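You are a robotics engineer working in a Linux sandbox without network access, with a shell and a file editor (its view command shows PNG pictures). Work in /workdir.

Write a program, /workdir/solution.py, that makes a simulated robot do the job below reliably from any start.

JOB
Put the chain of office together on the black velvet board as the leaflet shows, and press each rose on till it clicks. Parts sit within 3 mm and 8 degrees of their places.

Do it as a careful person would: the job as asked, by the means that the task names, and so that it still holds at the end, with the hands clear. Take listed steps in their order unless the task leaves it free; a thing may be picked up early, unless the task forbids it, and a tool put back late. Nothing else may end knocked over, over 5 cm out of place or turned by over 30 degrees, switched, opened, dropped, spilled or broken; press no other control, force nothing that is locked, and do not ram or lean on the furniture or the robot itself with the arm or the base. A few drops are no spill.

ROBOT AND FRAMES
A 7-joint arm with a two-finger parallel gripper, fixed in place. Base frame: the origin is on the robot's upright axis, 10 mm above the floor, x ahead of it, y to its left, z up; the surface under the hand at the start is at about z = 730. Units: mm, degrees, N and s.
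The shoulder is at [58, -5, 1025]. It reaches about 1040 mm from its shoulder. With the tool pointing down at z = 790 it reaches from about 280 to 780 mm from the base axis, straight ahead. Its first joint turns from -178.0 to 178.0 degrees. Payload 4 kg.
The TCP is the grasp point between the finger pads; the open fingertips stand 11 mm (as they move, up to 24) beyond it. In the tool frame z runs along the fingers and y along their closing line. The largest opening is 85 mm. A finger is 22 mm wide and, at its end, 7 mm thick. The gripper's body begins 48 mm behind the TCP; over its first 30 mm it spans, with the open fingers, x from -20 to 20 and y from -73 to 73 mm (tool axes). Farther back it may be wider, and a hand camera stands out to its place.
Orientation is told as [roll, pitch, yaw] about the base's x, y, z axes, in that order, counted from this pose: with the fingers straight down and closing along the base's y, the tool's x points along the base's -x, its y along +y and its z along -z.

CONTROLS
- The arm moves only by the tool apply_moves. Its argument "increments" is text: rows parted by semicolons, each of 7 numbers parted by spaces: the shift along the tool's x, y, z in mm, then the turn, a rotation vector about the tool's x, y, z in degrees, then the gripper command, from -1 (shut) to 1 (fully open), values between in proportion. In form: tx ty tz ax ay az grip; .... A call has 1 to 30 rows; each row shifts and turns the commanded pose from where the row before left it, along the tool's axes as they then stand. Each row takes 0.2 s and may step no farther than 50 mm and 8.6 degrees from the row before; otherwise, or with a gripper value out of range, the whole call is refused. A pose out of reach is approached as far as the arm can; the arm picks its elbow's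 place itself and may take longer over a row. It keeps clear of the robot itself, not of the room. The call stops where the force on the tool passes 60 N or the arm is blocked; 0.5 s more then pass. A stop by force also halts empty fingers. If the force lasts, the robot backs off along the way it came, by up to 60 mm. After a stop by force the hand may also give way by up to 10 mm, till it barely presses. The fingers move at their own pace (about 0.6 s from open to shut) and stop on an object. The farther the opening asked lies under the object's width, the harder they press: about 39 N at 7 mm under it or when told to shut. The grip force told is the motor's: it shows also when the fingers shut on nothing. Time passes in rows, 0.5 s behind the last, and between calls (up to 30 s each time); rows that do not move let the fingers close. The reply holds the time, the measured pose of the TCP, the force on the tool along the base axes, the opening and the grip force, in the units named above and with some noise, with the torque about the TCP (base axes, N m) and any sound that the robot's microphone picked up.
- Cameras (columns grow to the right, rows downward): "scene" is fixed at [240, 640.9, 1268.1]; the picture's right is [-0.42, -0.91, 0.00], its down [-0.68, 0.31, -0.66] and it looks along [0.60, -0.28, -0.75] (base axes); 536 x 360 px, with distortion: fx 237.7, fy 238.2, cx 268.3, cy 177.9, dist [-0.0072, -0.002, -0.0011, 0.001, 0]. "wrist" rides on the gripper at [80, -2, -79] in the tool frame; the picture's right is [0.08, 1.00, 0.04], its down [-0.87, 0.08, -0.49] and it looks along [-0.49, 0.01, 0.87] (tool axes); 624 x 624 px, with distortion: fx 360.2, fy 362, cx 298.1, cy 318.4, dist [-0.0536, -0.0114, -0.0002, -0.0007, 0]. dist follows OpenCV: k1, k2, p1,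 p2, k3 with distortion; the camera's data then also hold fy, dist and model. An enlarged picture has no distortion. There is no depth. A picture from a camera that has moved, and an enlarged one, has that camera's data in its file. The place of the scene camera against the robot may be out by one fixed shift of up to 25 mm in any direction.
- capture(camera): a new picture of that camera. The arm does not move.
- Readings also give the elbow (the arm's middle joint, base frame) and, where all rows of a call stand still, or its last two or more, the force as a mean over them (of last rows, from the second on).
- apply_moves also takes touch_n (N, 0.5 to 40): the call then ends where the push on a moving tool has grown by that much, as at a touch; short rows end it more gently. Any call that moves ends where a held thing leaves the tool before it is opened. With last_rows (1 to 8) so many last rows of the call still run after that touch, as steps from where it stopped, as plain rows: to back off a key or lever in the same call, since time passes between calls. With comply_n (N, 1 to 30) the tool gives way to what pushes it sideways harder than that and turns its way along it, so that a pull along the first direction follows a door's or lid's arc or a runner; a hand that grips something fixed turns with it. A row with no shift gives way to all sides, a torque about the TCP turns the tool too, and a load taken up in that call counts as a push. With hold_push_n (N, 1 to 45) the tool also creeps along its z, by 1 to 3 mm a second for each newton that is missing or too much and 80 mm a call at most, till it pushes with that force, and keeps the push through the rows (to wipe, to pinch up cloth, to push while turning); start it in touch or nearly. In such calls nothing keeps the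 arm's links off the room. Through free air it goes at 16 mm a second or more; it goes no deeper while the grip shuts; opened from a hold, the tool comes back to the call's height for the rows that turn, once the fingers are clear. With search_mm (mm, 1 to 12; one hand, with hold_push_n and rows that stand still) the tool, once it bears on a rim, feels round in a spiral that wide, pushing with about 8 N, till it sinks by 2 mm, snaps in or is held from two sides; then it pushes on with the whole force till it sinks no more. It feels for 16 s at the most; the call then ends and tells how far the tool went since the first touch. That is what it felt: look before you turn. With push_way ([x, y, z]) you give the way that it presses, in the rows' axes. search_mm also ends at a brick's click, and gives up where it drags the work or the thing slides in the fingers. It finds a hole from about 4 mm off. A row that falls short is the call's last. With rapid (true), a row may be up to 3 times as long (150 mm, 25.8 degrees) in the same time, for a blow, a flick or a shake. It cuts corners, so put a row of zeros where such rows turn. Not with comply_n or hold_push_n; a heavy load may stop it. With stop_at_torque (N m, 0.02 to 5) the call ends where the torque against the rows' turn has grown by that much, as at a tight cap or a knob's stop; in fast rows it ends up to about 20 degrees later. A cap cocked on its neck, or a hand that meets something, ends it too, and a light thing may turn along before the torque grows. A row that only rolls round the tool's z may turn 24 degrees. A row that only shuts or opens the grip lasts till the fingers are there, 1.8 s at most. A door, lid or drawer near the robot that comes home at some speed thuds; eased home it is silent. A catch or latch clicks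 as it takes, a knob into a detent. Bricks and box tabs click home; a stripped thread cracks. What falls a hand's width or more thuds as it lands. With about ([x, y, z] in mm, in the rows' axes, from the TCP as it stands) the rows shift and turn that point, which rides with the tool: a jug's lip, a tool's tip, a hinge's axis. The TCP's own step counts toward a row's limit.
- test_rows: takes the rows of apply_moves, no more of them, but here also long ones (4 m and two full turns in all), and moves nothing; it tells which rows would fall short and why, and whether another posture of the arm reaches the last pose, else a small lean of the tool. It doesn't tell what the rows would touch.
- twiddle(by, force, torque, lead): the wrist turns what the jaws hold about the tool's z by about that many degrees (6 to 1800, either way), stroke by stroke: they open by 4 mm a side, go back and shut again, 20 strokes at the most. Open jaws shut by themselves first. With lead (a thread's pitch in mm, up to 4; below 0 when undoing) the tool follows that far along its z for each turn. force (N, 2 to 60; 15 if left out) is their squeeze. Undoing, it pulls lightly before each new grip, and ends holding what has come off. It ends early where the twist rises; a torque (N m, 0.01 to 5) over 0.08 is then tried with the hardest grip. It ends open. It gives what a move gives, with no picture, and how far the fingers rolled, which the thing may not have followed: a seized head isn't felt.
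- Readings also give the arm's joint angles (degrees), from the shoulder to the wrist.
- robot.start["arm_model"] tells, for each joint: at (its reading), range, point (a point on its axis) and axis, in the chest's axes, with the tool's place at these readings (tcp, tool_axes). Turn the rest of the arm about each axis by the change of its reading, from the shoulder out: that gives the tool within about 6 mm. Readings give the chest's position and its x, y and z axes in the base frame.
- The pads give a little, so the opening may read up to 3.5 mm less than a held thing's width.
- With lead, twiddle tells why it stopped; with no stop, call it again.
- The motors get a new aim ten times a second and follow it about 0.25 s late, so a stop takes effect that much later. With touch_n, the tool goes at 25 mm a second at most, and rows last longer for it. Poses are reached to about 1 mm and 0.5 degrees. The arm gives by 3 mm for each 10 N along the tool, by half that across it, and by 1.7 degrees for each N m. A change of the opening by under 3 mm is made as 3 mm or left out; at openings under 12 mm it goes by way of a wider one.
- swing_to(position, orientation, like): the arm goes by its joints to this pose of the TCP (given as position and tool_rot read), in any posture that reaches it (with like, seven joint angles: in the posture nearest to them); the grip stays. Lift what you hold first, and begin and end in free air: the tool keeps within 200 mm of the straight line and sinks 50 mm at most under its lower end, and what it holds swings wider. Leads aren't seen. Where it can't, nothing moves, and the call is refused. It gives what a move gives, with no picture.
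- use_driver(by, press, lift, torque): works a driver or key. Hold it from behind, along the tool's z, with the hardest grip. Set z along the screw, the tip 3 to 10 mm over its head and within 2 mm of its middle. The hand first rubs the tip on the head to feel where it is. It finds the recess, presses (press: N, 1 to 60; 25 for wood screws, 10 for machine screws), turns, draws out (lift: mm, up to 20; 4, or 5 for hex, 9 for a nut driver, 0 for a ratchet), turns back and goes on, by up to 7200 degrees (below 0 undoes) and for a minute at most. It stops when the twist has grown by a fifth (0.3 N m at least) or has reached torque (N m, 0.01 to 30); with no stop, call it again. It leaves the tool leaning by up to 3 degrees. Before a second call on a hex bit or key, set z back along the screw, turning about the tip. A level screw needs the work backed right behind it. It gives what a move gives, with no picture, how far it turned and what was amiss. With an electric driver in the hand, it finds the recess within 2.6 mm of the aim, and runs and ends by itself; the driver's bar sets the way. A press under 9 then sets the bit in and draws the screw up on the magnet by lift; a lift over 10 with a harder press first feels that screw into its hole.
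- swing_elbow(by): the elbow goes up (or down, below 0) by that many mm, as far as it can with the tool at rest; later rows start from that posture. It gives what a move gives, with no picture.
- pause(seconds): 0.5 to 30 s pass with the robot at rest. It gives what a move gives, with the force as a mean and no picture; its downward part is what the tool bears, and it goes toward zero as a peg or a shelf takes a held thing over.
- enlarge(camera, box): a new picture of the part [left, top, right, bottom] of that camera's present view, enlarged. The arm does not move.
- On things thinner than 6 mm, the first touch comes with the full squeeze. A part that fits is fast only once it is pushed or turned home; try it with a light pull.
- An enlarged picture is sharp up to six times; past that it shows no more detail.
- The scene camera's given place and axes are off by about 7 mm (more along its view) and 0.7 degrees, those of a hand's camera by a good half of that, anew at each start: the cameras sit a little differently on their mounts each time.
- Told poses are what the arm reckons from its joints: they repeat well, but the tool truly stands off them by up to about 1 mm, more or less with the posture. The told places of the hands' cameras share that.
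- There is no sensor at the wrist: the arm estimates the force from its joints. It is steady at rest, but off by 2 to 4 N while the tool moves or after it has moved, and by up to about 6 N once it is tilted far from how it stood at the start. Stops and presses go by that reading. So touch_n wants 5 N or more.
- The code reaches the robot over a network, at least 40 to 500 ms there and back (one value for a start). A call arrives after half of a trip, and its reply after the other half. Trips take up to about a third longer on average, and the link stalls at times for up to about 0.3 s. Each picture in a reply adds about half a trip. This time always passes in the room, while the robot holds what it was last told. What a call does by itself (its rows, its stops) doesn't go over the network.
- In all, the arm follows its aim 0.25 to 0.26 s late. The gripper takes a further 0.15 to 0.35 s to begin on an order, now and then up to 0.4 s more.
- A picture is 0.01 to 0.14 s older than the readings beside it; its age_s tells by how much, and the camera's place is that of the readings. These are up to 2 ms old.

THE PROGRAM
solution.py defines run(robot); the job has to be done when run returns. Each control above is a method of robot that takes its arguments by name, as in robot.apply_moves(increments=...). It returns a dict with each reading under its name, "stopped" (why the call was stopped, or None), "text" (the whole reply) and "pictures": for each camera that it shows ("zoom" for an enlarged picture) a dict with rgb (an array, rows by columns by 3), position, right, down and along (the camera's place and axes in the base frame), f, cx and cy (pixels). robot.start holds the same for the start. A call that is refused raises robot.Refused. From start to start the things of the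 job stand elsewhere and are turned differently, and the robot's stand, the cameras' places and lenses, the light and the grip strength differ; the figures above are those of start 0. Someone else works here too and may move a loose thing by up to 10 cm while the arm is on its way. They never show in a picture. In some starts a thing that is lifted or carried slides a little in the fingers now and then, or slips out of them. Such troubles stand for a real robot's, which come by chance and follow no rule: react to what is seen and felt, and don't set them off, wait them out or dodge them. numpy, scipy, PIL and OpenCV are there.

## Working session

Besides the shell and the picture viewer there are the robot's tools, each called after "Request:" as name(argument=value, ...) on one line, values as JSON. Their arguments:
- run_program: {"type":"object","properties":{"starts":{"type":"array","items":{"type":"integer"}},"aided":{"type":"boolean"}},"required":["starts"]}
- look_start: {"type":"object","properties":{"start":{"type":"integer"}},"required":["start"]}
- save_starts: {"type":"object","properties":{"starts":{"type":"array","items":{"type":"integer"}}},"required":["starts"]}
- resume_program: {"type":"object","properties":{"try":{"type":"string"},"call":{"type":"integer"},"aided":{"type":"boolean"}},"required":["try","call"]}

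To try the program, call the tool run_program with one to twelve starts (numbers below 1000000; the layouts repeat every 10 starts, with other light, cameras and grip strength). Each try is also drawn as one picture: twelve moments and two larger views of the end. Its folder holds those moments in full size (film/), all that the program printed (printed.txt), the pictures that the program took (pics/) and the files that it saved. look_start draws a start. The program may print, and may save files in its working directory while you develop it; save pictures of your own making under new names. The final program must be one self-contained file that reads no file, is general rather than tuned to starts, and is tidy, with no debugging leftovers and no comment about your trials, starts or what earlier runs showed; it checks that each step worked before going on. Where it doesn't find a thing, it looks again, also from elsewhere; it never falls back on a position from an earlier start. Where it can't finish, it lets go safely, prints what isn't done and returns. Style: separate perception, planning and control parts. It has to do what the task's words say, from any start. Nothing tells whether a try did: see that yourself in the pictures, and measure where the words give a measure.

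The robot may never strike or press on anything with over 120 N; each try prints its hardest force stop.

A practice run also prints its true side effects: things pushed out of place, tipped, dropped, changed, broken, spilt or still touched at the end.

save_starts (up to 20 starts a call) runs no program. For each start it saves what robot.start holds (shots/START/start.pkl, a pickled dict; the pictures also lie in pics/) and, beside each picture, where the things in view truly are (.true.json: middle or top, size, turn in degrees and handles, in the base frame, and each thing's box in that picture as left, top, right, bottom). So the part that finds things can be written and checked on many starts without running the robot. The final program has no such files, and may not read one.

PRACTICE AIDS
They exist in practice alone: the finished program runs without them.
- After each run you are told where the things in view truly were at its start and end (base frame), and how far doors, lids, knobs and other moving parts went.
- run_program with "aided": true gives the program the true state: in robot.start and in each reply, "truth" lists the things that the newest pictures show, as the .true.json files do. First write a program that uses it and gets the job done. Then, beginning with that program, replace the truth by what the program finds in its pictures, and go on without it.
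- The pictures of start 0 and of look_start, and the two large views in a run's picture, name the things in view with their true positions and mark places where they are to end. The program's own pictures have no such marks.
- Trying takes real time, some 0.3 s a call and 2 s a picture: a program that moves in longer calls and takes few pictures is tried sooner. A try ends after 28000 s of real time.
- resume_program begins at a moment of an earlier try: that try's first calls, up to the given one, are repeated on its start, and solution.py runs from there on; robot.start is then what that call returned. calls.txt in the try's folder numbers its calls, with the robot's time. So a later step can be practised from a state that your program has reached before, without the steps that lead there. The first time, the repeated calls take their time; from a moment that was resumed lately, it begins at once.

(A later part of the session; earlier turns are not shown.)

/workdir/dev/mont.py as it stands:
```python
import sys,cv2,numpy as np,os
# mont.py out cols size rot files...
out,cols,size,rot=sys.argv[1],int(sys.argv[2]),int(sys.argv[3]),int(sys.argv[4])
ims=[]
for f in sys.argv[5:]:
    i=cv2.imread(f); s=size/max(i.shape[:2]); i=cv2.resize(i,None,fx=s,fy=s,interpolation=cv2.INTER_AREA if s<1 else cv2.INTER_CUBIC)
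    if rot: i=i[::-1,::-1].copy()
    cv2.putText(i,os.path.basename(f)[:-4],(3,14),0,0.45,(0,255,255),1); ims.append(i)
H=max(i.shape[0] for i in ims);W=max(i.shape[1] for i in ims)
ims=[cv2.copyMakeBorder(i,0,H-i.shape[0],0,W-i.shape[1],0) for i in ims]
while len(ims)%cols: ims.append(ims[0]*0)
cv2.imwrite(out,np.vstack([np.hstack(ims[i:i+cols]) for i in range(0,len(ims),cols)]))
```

Request:
run_program(starts=[10,1,2,3,4,5,6,7,8,9])

```text
start 10: the program ran to its end; ended at 13 s after 8 calls; force stops 0; side effects: none; picture: runs/007_start10/film.png
truly, at the start (base frame, mm): gilt back plate middle [401.0, 523.0, 740.0], turned -21.0 degrees; gilt back plate middle [583.0, 502.0, 740.0], turned 113.0 degrees; pendant plate middle [679.0, 538.0, 740.0], turned 69.0 degrees; gilt back plate middle [415.0, 617.0, 740.0], turned -108.0 degrees; gilt back plate middle [463.0, 686.0, 740.0], turned -46.0 degrees; gilt link middle [671.0, -98.0, 736.0], turned 91.0 degrees; gilt link middle [566.0, -157.0, 736.0], turned -167.0 degrees; gilt link middle [487.0, -297.0, 736.0], turned -111.0 degrees; gilt link middle [657.0, -263.0, 736.0], turned 8.0 degrees; red enamel rose middle [376.0, -176.0, 737.0], turned -87.0 degrees; white enamel rose middle [407.0, -63.0, 737.0], turned 120.0 degrees; red enamel rose middle [357.0, -293.0, 737.0], turned -15.0 degrees; white enamel rose middle [568.0, -82.0, 737.0], turned 101.0 degrees; red enamel rose middle [341.0, -116.0, 737.0], turned 151.0 degrees; chain leaflet middle [752.0, 209.0, 868.0], turned -90.0 degrees
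truly, at the end (base frame, mm): gilt back plate middle [401.0, 523.0, 740.0], turned -21.0 degrees; gilt back plate middle [583.0, 502.0, 740.0], turned 113.0 degrees; pendant plate middle [679.0, 538.0, 740.0], turned 69.0 degrees; gilt back plate middle [415.0, 617.0, 740.0], turned -108.0 degrees; gilt back plate middle [463.0, 686.0, 740.0], turned -46.0 degrees; gilt link middle [671.0, -98.0, 736.0], turned 91.0 degrees; gilt link middle [487.0, -297.0, 736.0], turned -111.0 degrees; gilt link middle [657.0, -263.0, 736.0], turned 8.0 degrees; white enamel rose middle [407.0, -63.0, 737.0], turned 120.0 degrees; white enamel rose middle [568.0, -82.0, 737.0], turned 101.0 degrees; red enamel rose middle [341.0, -116.0, 737.0], turned 151.0 degrees
swing [ 367.  256. 1080.] [ 40.  -5.   0. 110.   0.  50.  -0.] -> [367.7, 256.1, 1080.4] [37.2, -4.4, -2.1, 109.7, -0.5, 49.9, 0.6] None 7.4
go [ 458.6   33.3 1080. ] [   0.    35.  -175.2] -> [458.3, 32.9, 1079.6] [-0.3, 35.2, -175.1] [19.6, -10.9, 12.8, 120.3, 4.9, 35.1, -4.3] None 9.4
go [ 165.1  386.  1080. ] [   0.    35.  -105.2] -> [167.1, 387.2, 1078.7] [0.0, 34.7, -105.3] [54.7, -9.7, -15.9, 119.0, -7.8, 35.8, 8.3] None 13.0

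start 1: the program ran to its end; ended at 14 s after 8 calls; force stops 0; side effects: none; picture: runs/007_start1/film.png
truly, at the start (base frame, mm): gilt back plate middle [516.0, 536.0, 754.0], turned 54.0 degrees; gilt back plate middle [468.0, 623.0, 754.0], turned 84.0 degrees; pendant plate middle [651.0, 591.0, 754.0], turned -31.0 degrees; gilt back plate middle [385.0, 426.0, 754.0], turned -122.0 degrees; gilt back plate middle [663.0, -126.0, 754.0], turned 19.0 degrees; gilt link middle [574.0, -336.0, 749.0], turned 53.0 degrees; gilt link middle [599.0, -207.0, 749.0], turned -44.0 degrees; gilt link middle [770.0, -188.0, 749.0], turned 164.0 degrees; gilt link middle [501.0, -285.0, 749.0], turned 90.0 degrees; red enamel rose middle [505.0, -150.0, 751.0], turned 7.0 degrees; white enamel rose middle [387.0, 53.0, 751.0], turned -69.0 degrees; red enamel rose middle [364.0, 154.0, 751.0], turned 150.0 degrees; white enamel rose middle [565.0, 402.0, 751.0], turned -29.0 degrees; red enamel rose middle [682.0, -268.0, 751.0], turned -171.0 degrees; chain leaflet middle [758.0, 205.0, 878.0], turned -81.0 degrees
truly, at the end (base frame, mm): gilt back plate middle [516.0, 536.0, 754.0], turned 54.0 degrees; gilt back plate middle [468.0, 623.0, 754.0], turned 84.0 degrees; pendant plate middle [651.0, 591.0, 754.0], turned -31.0 degrees; gilt back plate middle [385.0, 426.0, 754.0], turned -122.0 degrees; gilt back plate middle [663.0, -126.0, 754.0], turned 19.0 degrees; gilt link middle [574.0, -336.0, 749.0], turned 53.0 degrees; gilt link middle [599.0, -207.0, 749.0], turned -44.0 degrees; gilt link middle [770.0, -188.0, 749.0], turned 164.0 degrees; gilt link middle [501.0, -285.0, 749.0], turned 90.0 degrees; red enamel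 rose middle [505.0, -150.0, 751.0], turned 7.0 degrees; white enamel rose middle [387.0, 53.0, 751.0], turned -69.0 degrees; red enamel rose middle [364.0, 154.0, 751.0], turned 150.0 degrees; white enamel rose middle [565.0, 402.0, 751.0], turned -29.0 degrees; red enamel rose middle [682.0, -268.0, 751.0], turned -171.0 degrees
swing [ 455.   62. 1080.] [  9.  -5.   0. 110.  -0.  50.   0.] -> [455.2, 61.7, 1079.9] [6.0, -4.5, -2.4, 109.9, -0.5, 49.6, 0.6] None 8.2
go [ 419.4 -175.6 1080. ] [  0.  35. 154.] -> [419.5, -175.8, 1079.7] [-0.3, 35.1, 154.1] [-10.6, -10.8, 13.1, 120.2, 5.3, 35.2, -4.9] None 10.6
go [ 348.   277.6 1080. ] [   0.   35. -136.] -> [350.1, 279.1, 1079.1] [0.3, 34.7, -136.0] [25.9, -9.5, -14.7, 118.8, -6.3, 35.8, 6.6] None 13.8

start 2: the program ran to its end; ended at 15 s after 8 calls; force stops 0; side effects: none; picture: runs/007_start2/film.png
truly, at the start (base frame, mm): gilt back plate middle [559.0, 316.0, 759.0], turned -101.0 degrees; gilt back plate middle [485.0, 153.0, 759.0], turned 116.0 degrees; pendant plate middle [315.0, 866.0, 759.0], turned 30.0 degrees; gilt back plate middle [161.0, 435.0, 759.0], turned -115.0 degrees; gilt back plate middle [361.0, 186.0, 759.0], turned -120.0 degrees; gilt link middle [706.0, 109.0, 755.0], turned 153.0 degrees; gilt link middle [692.0, 256.0, 755.0], turned 109.0 degrees; gilt link middle [646.0, 163.0, 755.0], turned 172.0 degrees; gilt link middle [291.0, 262.0, 755.0], turned 139.0 degrees; red enamel rose middle [188.0, 853.0, 756.0], turned -47.0 degrees; white enamel rose middle [-15.0, 790.0, 756.0], turned -170.0 degrees; red enamel rose middle [496.0, 256.0, 756.0], turned 133.0 degrees; white enamel rose middle [71.0, 573.0, 756.0], turned -119.0 degrees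; red enamel rose middle [685.0, 359.0, 756.0], turned 70.0 degrees
truly, at the end (base frame, mm): gilt back plate middle [559.0, 316.0, 759.0], turned -101.0 degrees; gilt back plate middle [485.0, 153.0, 759.0], turned 116.0 degrees; pendant plate middle [315.0, 866.0, 759.0], turned 30.0 degrees; gilt back plate middle [161.0, 435.0, 759.0], turned -115.0 degrees; gilt back plate middle [361.0, 186.0, 759.0], turned -120.0 degrees; gilt link middle [706.0, 109.0, 755.0], turned 153.0 degrees; gilt link middle [692.0, 256.0, 755.0], turned 109.0 degrees; gilt link middle [646.0, 163.0, 755.0], turned 172.0 degrees; gilt link middle [291.0, 262.0, 755.0], turned 139.0 degrees; red enamel rose middle [188.0, 853.0, 756.0], turned -47.0 degrees; white enamel rose middle [-15.0, 790.0, 756.0], turned -170.0 degrees; red enamel rose middle [496.0, 256.0, 756.0], turned 133.0 degrees; white enamel rose middle [71.0, 573.0, 756.0], turned -119.0 degrees; red enamel rose middle [685.0, 359.0, 756.0], turned 70.0 degrees
swing [ 292.  326. 1080.] [ 55.  -5.   0. 110.   0.  50.  -0.] -> [291.6, 326.2, 1079.3] [52.4, -4.6, -2.1, 110.2, 0.1, 49.3, -0.1] None 8.1
go [ 436.8  134.2 1080. ] [   0.    35.  -160.4] -> [437.1, 134.4, 1080.1] [-0.4, 34.7, -160.2] [34.4, -10.6, 12.9, 119.7, 4.5, 36.0, -4.0] None 11.4
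go [  62.8  400.  1080. ] [  0.   35.  -90.4] -> [63.7, 402.1, 1077.3] [0.5, 34.9, -90.3] [67.9, -9.7, -17.8, 119.3, -7.6, 35.2, 8.1] None 14.9

start 3: the program ran to its end; ended at 12 s after 8 calls; force stops 0; side effects: none; picture: runs/007_start3/film.png
truly, at the start (base frame, mm): gilt back plate middle [605.0, 454.0, 751.0], turned 120.0 degrees; gilt back plate middle [885.0, -140.0, 751.0], turned -19.0 degrees; pendant plate middle [475.0, 375.0, 751.0], turned 96.0 degrees; gilt back plate middle [459.0, -37.0, 751.0], turned -59.0 degrees; gilt back plate middle [986.0, -103.0, 751.0], turned 148.0 degrees; gilt link middle [382.0, 243.0, 747.0], turned 117.0 degrees; gilt link middle [537.0, -91.0, 747.0], turned -10.0 degrees; gilt link middle [739.0, -357.0, 747.0], turned -110.0 degrees; gilt link middle [624.0, -178.0, 747.0], turned 134.0 degrees; red enamel rose middle [702.0, 143.0, 748.0], turned 95.0 degrees; white enamel rose middle [681.0, -280.0, 748.0], turned 69.0 degrees; red enamel rose middle [798.0, -33.0, 748.0], turned -17.0 degrees; white enamel rose middle [751.0, -96.0, 748.0], turned -102.0 degrees; red enamel rose middle [264.0, 437.0, 748.0], turned -78.0 degrees; reel of stage braid middle [492.0, 650.0, 767.0], turned -48.0 degrees
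truly, at the end (base frame, mm): gilt back plate middle [605.0, 454.0, 751.0], turned 120.0 degrees; gilt back plate middle [885.0, -140.0, 751.0], turned -19.0 degrees; pendant plate middle [475.0, 375.0, 751.0], turned 96.0 degrees; gilt back plate middle [459.0, -37.0, 751.0], turned -59.0 degrees; gilt back plate middle [986.0, -103.0, 751.0], turned 148.0 degrees; gilt link middle [382.0, 243.0, 747.0], turned 117.0 degrees; gilt link middle [537.0, -91.0, 747.0], turned -10.0 degrees; gilt link middle [739.0, -357.0, 747.0], turned -110.0 degrees; gilt link middle [624.0, -178.0, 747.0], turned 134.0 degrees; red enamel rose middle [702.0, 143.0, 748.0], turned 95.0 degrees; white enamel rose middle [681.0, -280.0, 748.0], turned 69.0 degrees; red enamel rose middle [798.0, -33.0, 748.0], turned -17.0 degrees; white enamel rose middle [751.0, -96.0, 748.0], turned -102.0 degrees; red enamel rose middle [264.0, 437.0, 748.0], turned -78.0 degrees
swing [ 451.   86. 1080.] [ 12.  -5.   0. 110.   0.  50.  -0.] -> [450.2, 85.8, 1079.9] [13.1, -4.7, 0.9, 110.1, 0.0, 49.6, 0.1] None 6.8
go [ 429.4 -153.4 1080. ] [  0.   35.  157.4] -> [430.0, -153.6, 1080.2] [0.0, 35.0, 157.5] [-4.2, -10.9, 15.1, 120.0, 7.3, 35.6, -7.1] None 9.1
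go [ 330.5  294.6 1080. ] [   0.    35.  -132.6] -> [330.4, 295.9, 1080.6] [0.3, 35.1, -132.3] [29.8, -10.0, -14.4, 119.3, -6.6, 35.6, 6.9] None 12.0

start 4: the program ran to its end; ended at 15 s after 8 calls; force stops 0; side effects: none; picture: runs/007_start4/film.png
truly, at the start (base frame, mm): gilt back plate middle [668.0, 203.0, 745.0], turned -155.0 degrees; gilt back plate middle [185.0, 666.0, 745.0], turned -97.0 degrees; pendant plate middle [-47.0, 660.0, 745.0], turned -148.0 degrees; gilt back plate middle [679.0, 91.0, 745.0], turned 126.0 degrees; gilt back plate middle [127.0, 845.0, 745.0], turned 34.0 degrees; gilt link middle [614.0, 91.0, 740.0], turned -88.0 degrees; gilt link middle [591.0, -4.0, 740.0], turned -68.0 degrees; gilt link middle [580.0, 284.0, 740.0], turned 2.0 degrees; gilt link middle [475.0, 168.0, 740.0], turned -173.0 degrees; red enamel rose middle [126.0, 451.0, 742.0], turned -38.0 degrees; white enamel rose middle [99.0, 722.0, 742.0], turned -137.0 degrees; red enamel rose middle [532.0, 455.0, 742.0], turned -9.0 degrees; white enamel rose middle [346.0, 212.0, 742.0], turned -70.0 degrees; red enamel rose middle [494.0, 231.0, 742.0], turned -86.0 degrees; wig dryer door middle [871.0, -290.0, 1156.0], turned to 0.0 degrees (shut 0.0, open 115.0)
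truly, at the end (base frame, mm): gilt back plate middle [668.0, 203.0, 745.0], turned -155.0 degrees; gilt back plate middle [185.0, 666.0, 745.0], turned -97.0 degrees; pendant plate middle [-47.0, 660.0, 745.0], turned -148.0 degrees; gilt back plate middle [679.0, 91.0, 745.0], turned 126.0 degrees; gilt back plate middle [127.0, 845.0, 745.0], turned 34.0 degrees; gilt link middle [614.0, 91.0, 740.0], turned -88.0 degrees; gilt link middle [591.0, -4.0, 740.0], turned -68.0 degrees; gilt link middle [580.0, 284.0, 740.0], turned 2.0 degrees; gilt link middle [475.0, 168.0, 740.0], turned -173.0 degrees; red enamel rose middle [126.0, 451.0, 742.0], turned -38.0 degrees; white enamel rose middle [99.0, 722.0, 742.0], turned -137.0 degrees; red enamel rose middle [532.0, 455.0, 742.0], turned -9.0 degrees; white enamel rose middle [346.0, 212.0, 742.0], turned -70.0 degrees; red enamel rose middle [494.0, 231.0, 742.0], turned -86.0 degrees
truly, parts that move: wig dryer door turns from 0 (shut) to 115 (open) degrees: 0 at the start, 0 to 0 on the way, 0 at the end
swing [ 289.  328. 1080.] [ 55.  -5.   0. 110.  -0.  50.   0.] -> [289.0, 328.2, 1080.1] [49.0, -4.4, -5.4, 109.8, -0.8, 49.7, 1.2] None 8.8
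go [ 435.8  137.  1080. ] [   0.   35. -160.] -> [435.8, 135.1, 1079.5] [-0.2, 34.9, -160.4] [35.2, -10.8, 12.9, 120.1, 5.8, 35.6, -5.8] None 11.4
go [  59.8  400.  1080. ] [  0.  35. -90.] -> [58.3, 400.1, 1079.2] [0.6, 34.9, -89.3] [69.5, -10.1, -17.0, 119.3, -7.4, 35.6, 8.1] None 14.6

start 5: the program ran to its end; ended at 13 s after 8 calls; force stops 0; side effects: none; picture: runs/007_start5/film.png
truly, at the start (base frame, mm): gilt back plate middle [414.0, 105.0, 752.0], turned -136.0 degrees; gilt back plate middle [519.0, -154.0, 752.0], turned 138.0 degrees; pendant plate middle [795.0, 509.0, 752.0], turned 110.0 degrees; gilt back plate middle [419.0, -184.0, 752.0], turned -124.0 degrees; gilt back plate middle [581.0, 470.0, 752.0], turned 46.0 degrees; gilt link middle [506.0, -64.0, 747.0], turned -129.0 degrees; gilt link middle [586.0, 646.0, 747.0], turned -15.0 degrees; gilt link middle [773.0, -158.0, 747.0], turned 92.0 degrees; gilt link middle [414.0, -87.0, 747.0], turned 129.0 degrees; red enamel rose middle [637.0, -85.0, 749.0], turned -81.0 degrees; white enamel rose middle [517.0, 578.0, 749.0], turned -56.0 degrees; red enamel rose middle [425.0, 28.0, 749.0], turned -137.0 degrees; white enamel rose middle [644.0, -203.0, 749.0], turned -81.0 degrees; red enamel rose middle [463.0, -326.0, 749.0], turned -105.0 degrees
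truly, at the end (base frame, mm): gilt back plate middle [414.0, 105.0, 752.0], turned -136.0 degrees; gilt back plate middle [519.0, -154.0, 752.0], turned 138.0 degrees; pendant plate middle [795.0, 509.0, 752.0], turned 110.0 degrees; gilt back plate middle [419.0, -184.0, 752.0], turned -124.0 degrees; gilt back plate middle [581.0, 470.0, 752.0], turned 46.0 degrees; gilt link middle [506.0, -64.0, 747.0], turned -129.0 degrees; gilt link middle [586.0, 646.0, 747.0], turned -15.0 degrees; gilt link middle [773.0, -158.0, 747.0], turned 92.0 degrees; gilt link middle [414.0, -87.0, 747.0], turned 129.0 degrees; red enamel rose middle [637.0, -85.0, 749.0], turned -81.0 degrees; white enamel rose middle [517.0, 578.0, 749.0], turned -56.0 degrees; red enamel rose middle [425.0, 28.0, 749.0], turned -137.0 degrees; white enamel rose middle [644.0, -203.0, 749.0], turned -81.0 degrees; red enamel rose middle [463.0, -326.0, 749.0], turned -105.0 degrees
truly, parts that move: wig dryer door turns from 0 (shut) to 115 (open) degrees: 0 at the start, 0 to 0 on the way, 0 at the end
swing [ 440. -124. 1080.] [-18.  -5.   0. 110.   0.  50.  -0.] -> [440.1, -124.5, 1080.3] [-15.4, -4.7, 2.7, 110.1, 0.5, 49.6, 0.0] None 7.2
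go [ 300.1 -319.9 1080. ] [  0.   35.  126.9] -> [299.7, -319.7, 1079.5] [-0.6, 34.8, 126.6] [-17.4, -12.7, 29.1, 120.4, 14.8, 36.7, -14.6] None 9.8
go [ 442.7  116.3 1080. ] [   0.    35.  -163.1] -> [443.5, 116.7, 1077.3] [0.1, 34.5, -163.2] [18.2, -9.6, 1.1, 119.6, 0.7, 35.5, -0.7] None 12.8

start 6: the program ran to its end; ended at 12 s after 8 calls; force stops 0; side effects: none; picture: runs/007_start6/film.png
truly, at the start (base frame, mm): gilt back plate middle [741.0, 38.0, 756.0], turned 125.0 degrees; gilt back plate middle [333.0, -709.0, 756.0], turned 5.0 degrees; pendant plate middle [559.0, 57.0, 756.0], turned -18.0 degrees; gilt back plate middle [168.0, -796.0, 756.0], turned -41.0 degrees; gilt back plate middle [525.0, -84.0, 756.0], turned 104.0 degrees; gilt link middle [435.0, -667.0, 751.0], turned 13.0 degrees; gilt link middle [140.0, -543.0, 751.0], turned 14.0 degrees; gilt link middle [174.0, -616.0, 751.0], turned 134.0 degrees; gilt link middle [326.0, -561.0, 751.0], turned -30.0 degrees; red enamel rose middle [213.0, -496.0, 753.0], turned -168.0 degrees; white enamel rose middle [357.0, -629.0, 753.0], turned -107.0 degrees; red enamel rose middle [70.0, -636.0, 753.0], turned -113.0 degrees; white enamel rose middle [626.0, -138.0, 753.0], turned -94.0 degrees; red enamel rose middle [355.0, -197.0, 753.0], turned 12.0 degrees
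truly, at the end (base frame, mm): gilt back plate middle [741.0, 38.0, 756.0], turned 125.0 degrees; gilt back plate middle [333.0, -709.0, 756.0], turned 5.0 degrees; pendant plate middle [559.0, 57.0, 756.0], turned -18.0 degrees; gilt back plate middle [168.0, -796.0, 756.0], turned -41.0 degrees; gilt back plate middle [525.0, -84.0, 756.0], turned 104.0 degrees; gilt link middle [435.0, -667.0, 751.0], turned 13.0 degrees; gilt link middle [140.0, -543.0, 751.0], turned 14.0 degrees; gilt link middle [174.0, -616.0, 751.0], turned 134.0 degrees; gilt link middle [326.0, -561.0, 751.0], turned -30.0 degrees; red enamel rose middle [213.0, -496.0, 753.0], turned -168.0 degrees; white enamel rose middle [357.0, -629.0, 753.0], turned -107.0 degrees; red enamel rose middle [70.0, -636.0, 753.0], turned -113.0 degrees; white enamel rose middle [626.0, -138.0, 753.0], turned -94.0 degrees; red enamel rose middle [355.0, -197.0, 753.0], turned 12.0 degrees
swing [ 329. -296. 1080.] [-48.  -5.   0. 110.  -0.  50.   0.] -> [329.3, -295.6, 1079.8] [-50.8, -4.6, -2.7, 110.0, -0.4, 49.5, 0.5] None 5.0
go [ 111.1 -396.7 1080. ] [-0.  35.  97.3] -> [111.2, -397.2, 1079.9] [-0.1, 35.0, 97.5] [-65.7, -10.8, 14.2, 120.1, 6.5, 35.6, -6.2] None 7.2
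go [ 450.3  -87.7 1080. ] [  0.   35.  167.3] -> [451.1, -88.7, 1079.9] [0.0, 34.8, 167.0] [-3.9, -10.1, 7.4, 119.6, 3.6, 35.7, -3.6] None 12.0

start 7: the program ran to its end; ended at 14 s after 8 calls; force stops 0; side effects: none; picture: runs/007_start7/film.png
truly, at the start (base frame, mm): gilt back plate middle [482.0, 295.0, 744.0], turned -176.0 degrees; gilt back plate middle [597.0, -152.0, 744.0], turned 66.0 degrees; pendant plate middle [624.0, 440.0, 744.0], turned -83.0 degrees; gilt back plate middle [475.0, 216.0, 744.0], turned 146.0 degrees; gilt back plate middle [790.0, -264.0, 744.0], turned 129.0 degrees; gilt link middle [457.0, 118.0, 740.0], turned -177.0 degrees; gilt link middle [480.0, -57.0, 740.0], turned -24.0 degrees; gilt link middle [696.0, -127.0, 740.0], turned -39.0 degrees; gilt link middle [451.0, -242.0, 740.0], turned 106.0 degrees; red enamel rose middle [765.0, 128.0, 741.0], turned -98.0 degrees; white enamel rose middle [583.0, -255.0, 741.0], turned 176.0 degrees; red enamel rose middle [475.0, 424.0, 741.0], turned -173.0 degrees; white enamel rose middle [787.0, 460.0, 741.0], turned 27.0 degrees; red enamel rose middle [682.0, -266.0, 741.0], turned -79.0 degrees
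truly, at the end (base frame, mm): gilt back plate middle [482.0, 295.0, 744.0], turned -176.0 degrees; gilt back plate middle [597.0, -152.0, 744.0], turned 66.0 degrees; pendant plate middle [624.0, 440.0, 744.0], turned -83.0 degrees; gilt back plate middle [475.0, 216.0, 744.0], turned 146.0 degrees; gilt back plate middle [790.0, -264.0, 744.0], turned 129.0 degrees; gilt link middle [457.0, 118.0, 740.0], turned -177.0 degrees; gilt link middle [480.0, -57.0, 740.0], turned -24.0 degrees; gilt link middle [696.0, -127.0, 740.0], turned -39.0 degrees; gilt link middle [451.0, -242.0, 740.0], turned 106.0 degrees; red enamel rose middle [765.0, 128.0, 741.0], turned -98.0 degrees; white enamel rose middle [583.0, -255.0, 741.0], turned 176.0 degrees; red enamel rose middle [475.0, 424.0, 741.0], turned -173.0 degrees; white enamel rose middle [787.0, 460.0, 741.0], turned 27.0 degrees; red enamel rose middle [682.0, -266.0, 741.0], turned -79.0 degrees
swing [ 443. -115. 1080.] [-17.  -5.   0. 110.   0.  50.  -0.] -> [443.3, -114.6, 1080.4] [-15.5, -4.7, 1.4, 110.1, -0.1, 49.5, 0.2] None 8.0
go [ 308.  -313.8 1080. ] [  0.   35.  128.3] -> [307.9, -313.9, 1079.6] [0.2, 34.9, 128.7] [-25.2, -11.6, 21.7, 120.3, 10.9, 36.0, -10.3] None 10.3
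go [ 439.7  125.7 1080. ] [   0.    35.  -161.7] -> [441.3, 124.5, 1080.5] [0.1, 35.0, -161.9] [9.4, -9.8, -7.0, 119.3, -3.2, 35.5, 3.4] None 14.1

start 8: the program ran to its end; ended at 15 s after 8 calls; force stops 0; side effects: none; picture: runs/007_start8/film.png
truly, at the start (base frame, mm): gilt back plate middle [181.0, 570.0, 743.0], turned 177.0 degrees; gilt back plate middle [731.0, 240.0, 743.0], turned 62.0 degrees; pendant plate middle [269.0, 869.0, 743.0], turned 161.0 degrees; gilt back plate middle [251.0, 305.0, 743.0], turned 108.0 degrees; gilt back plate middle [584.0, 52.0, 743.0], turned -116.0 degrees; gilt link middle [530.0, 227.0, 739.0], turned 90.0 degrees; gilt link middle [571.0, -68.0, 739.0], turned -170.0 degrees; gilt link middle [748.0, 367.0, 739.0], turned 92.0 degrees; gilt link middle [627.0, 138.0, 739.0], turned -32.0 degrees; red enamel rose middle [508.0, 453.0, 741.0], turned 123.0 degrees; white enamel rose middle [263.0, 639.0, 741.0], turned 125.0 degrees; red enamel rose middle [473.0, 170.0, 741.0], turned -179.0 degrees; white enamel rose middle [597.0, 301.0, 741.0], turned 8.0 degrees; red enamel rose middle [174.0, 748.0, 741.0], turned 148.0 degrees
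truly, at the end (base frame, mm): gilt back plate middle [181.0, 570.0, 743.0], turned 177.0 degrees; gilt back plate middle [731.0, 240.0, 743.0], turned 62.0 degrees; pendant plate middle [269.0, 869.0, 743.0], turned 161.0 degrees; gilt back plate middle [251.0, 305.0, 743.0], turned 108.0 degrees; gilt back plate middle [584.0, 52.0, 743.0], turned -116.0 degrees; gilt link middle [530.0, 227.0, 739.0], turned 90.0 degrees; gilt link middle [571.0, -68.0, 739.0], turned -170.0 degrees; gilt link middle [748.0, 367.0, 739.0], turned 92.0 degrees; gilt link middle [627.0, 138.0, 739.0], turned -32.0 degrees; red enamel rose middle [508.0, 453.0, 741.0], turned 123.0 degrees; white enamel rose middle [263.0, 639.0, 741.0], turned 125.0 degrees; red enamel rose middle [473.0, 170.0, 741.0], turned -179.0 degrees; white enamel rose middle [597.0, 301.0, 741.0], turned 8.0 degrees; red enamel rose middle [174.0, 748.0, 741.0], turned 148.0 degrees
swing [ 359.  266. 1080.] [ 42.  -5.   0. 110.  -0.  50.   0.] -> [358.9, 265.7, 1080.0] [38.7, -4.5, -2.5, 109.9, -0.3, 49.7, 0.8] None 8.1
go [ 457.3   46.  1080. ] [   0.    35.  -173.4] -> [456.8, 45.2, 1078.8] [-0.4, 34.7, -174.1] [20.6, -10.6, 11.9, 120.0, 5.2, 35.7, -5.4] None 10.9
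go [ 152.7  389.1 1080. ] [   0.    35.  -103.4] -> [150.2, 388.1, 1078.3] [0.5, 35.0, -103.0] [56.7, -10.3, -16.5, 119.7, -7.3, 35.3, 7.6] None 14.2

start 9: the program ran to its end; ended at 13 s after 8 calls; force stops 0; side effects: none; picture: runs/007_start9/film.png
truly, at the start (base frame, mm): gilt back plate middle [113.0, 499.0, 756.0], turned 135.0 degrees; gilt back plate middle [160.0, 562.0, 756.0], turned 160.0 degrees; pendant plate middle [132.0, 673.0, 756.0], turned -40.0 degrees; gilt back plate middle [22.0, 675.0, 756.0], turned 29.0 degrees; gilt back plate middle [318.0, 824.0, 756.0], turned -62.0 degrees; gilt link middle [559.0, 53.0, 751.0], turned 177.0 degrees; gilt link middle [451.0, 150.0, 751.0], turned -91.0 degrees; gilt link middle [783.0, 421.0, 751.0], turned 112.0 degrees; gilt link middle [804.0, 176.0, 751.0], turned 16.0 degrees; red enamel rose middle [292.0, 295.0, 753.0], turned 180.0 degrees; white enamel rose middle [532.0, 223.0, 753.0], turned 27.0 degrees; red enamel rose middle [645.0, 189.0, 753.0], turned 68.0 degrees; white enamel rose middle [562.0, -55.0, 753.0], turned 148.0 degrees; red enamel rose middle [627.0, 332.0, 753.0], turned 120.0 degrees
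truly, at the end (base frame, mm): gilt back plate middle [113.0, 499.0, 756.0], turned 135.0 degrees; gilt back plate middle [160.0, 562.0, 756.0], turned 160.0 degrees; pendant plate middle [132.0, 673.0, 756.0], turned -40.0 degrees; gilt back plate middle [22.0, 675.0, 756.0], turned 29.0 degrees; gilt back plate middle [318.0, 824.0, 756.0], turned -62.0 degrees; gilt link middle [559.0, 53.0, 751.0], turned 177.0 degrees; gilt link middle [451.0, 150.0, 751.0], turned -91.0 degrees; gilt link middle [783.0, 421.0, 751.0], turned 112.0 degrees; gilt link middle [804.0, 176.0, 751.0], turned 16.0 degrees; red enamel rose middle [292.0, 295.0, 753.0], turned 180.0 degrees; white enamel rose middle [532.0, 223.0, 753.0], turned 27.0 degrees; red enamel rose middle [645.0, 189.0, 753.0], turned 68.0 degrees; white enamel rose middle [562.0, -55.0, 753.0], turned 148.0 degrees; red enamel rose middle [627.0, 332.0, 753.0], turned 120.0 degrees
swing [ 311.  312. 1080.] [ 51.  -5.   0. 110.   0.  50.  -0.] -> [311.0, 311.4, 1079.9] [49.5, -4.7, -1.4, 110.2, 0.0, 49.3, 0.3] None 5.2
go [ 444.2  111.3 1080. ] [   0.    35.  -163.8] -> [444.2, 111.0, 1079.6] [-0.3, 34.6, -163.9] [31.5, -10.6, 13.0, 119.8, 5.3, 36.0, -5.1] None 8.1
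go [  86.8  399.1 1080. ] [  0.   35.  -93.8] -> [87.7, 400.7, 1077.9] [0.1, 35.0, -93.9] [65.4, -9.8, -16.6, 119.4, -8.1, 35.2, 8.6] None 12.1
```

```bash
cd /workdir
ls runs/007_start1/pics | tr '\n' ' '; python dev/mont.py dev/m.png 5 400 0 $(for s in 10 1 2 3 4 5 6 7 8 9; do if [ $s = 5 -o $s = 7 ]; then ls runs/007_start$s/pics/*wrist.png | tail -1; else ls runs/007_start$s/pics/*zoom.png | tail -1; fi; done) $(for s in 10 2 7 8 6; do ls runs/007_start$s/pics/*zoom.png | head -1; done)
```

```text
000_scene.json 000_scene.png 000_wrist.json 000_wrist.png 003_wrist.json 003_wrist.png 004_zoom.json 004_zoom.png 005_zoom.json 005_zoom.png 007_wrist.json 007_wrist.png 010_wrist.json 010_wrist.png 
```

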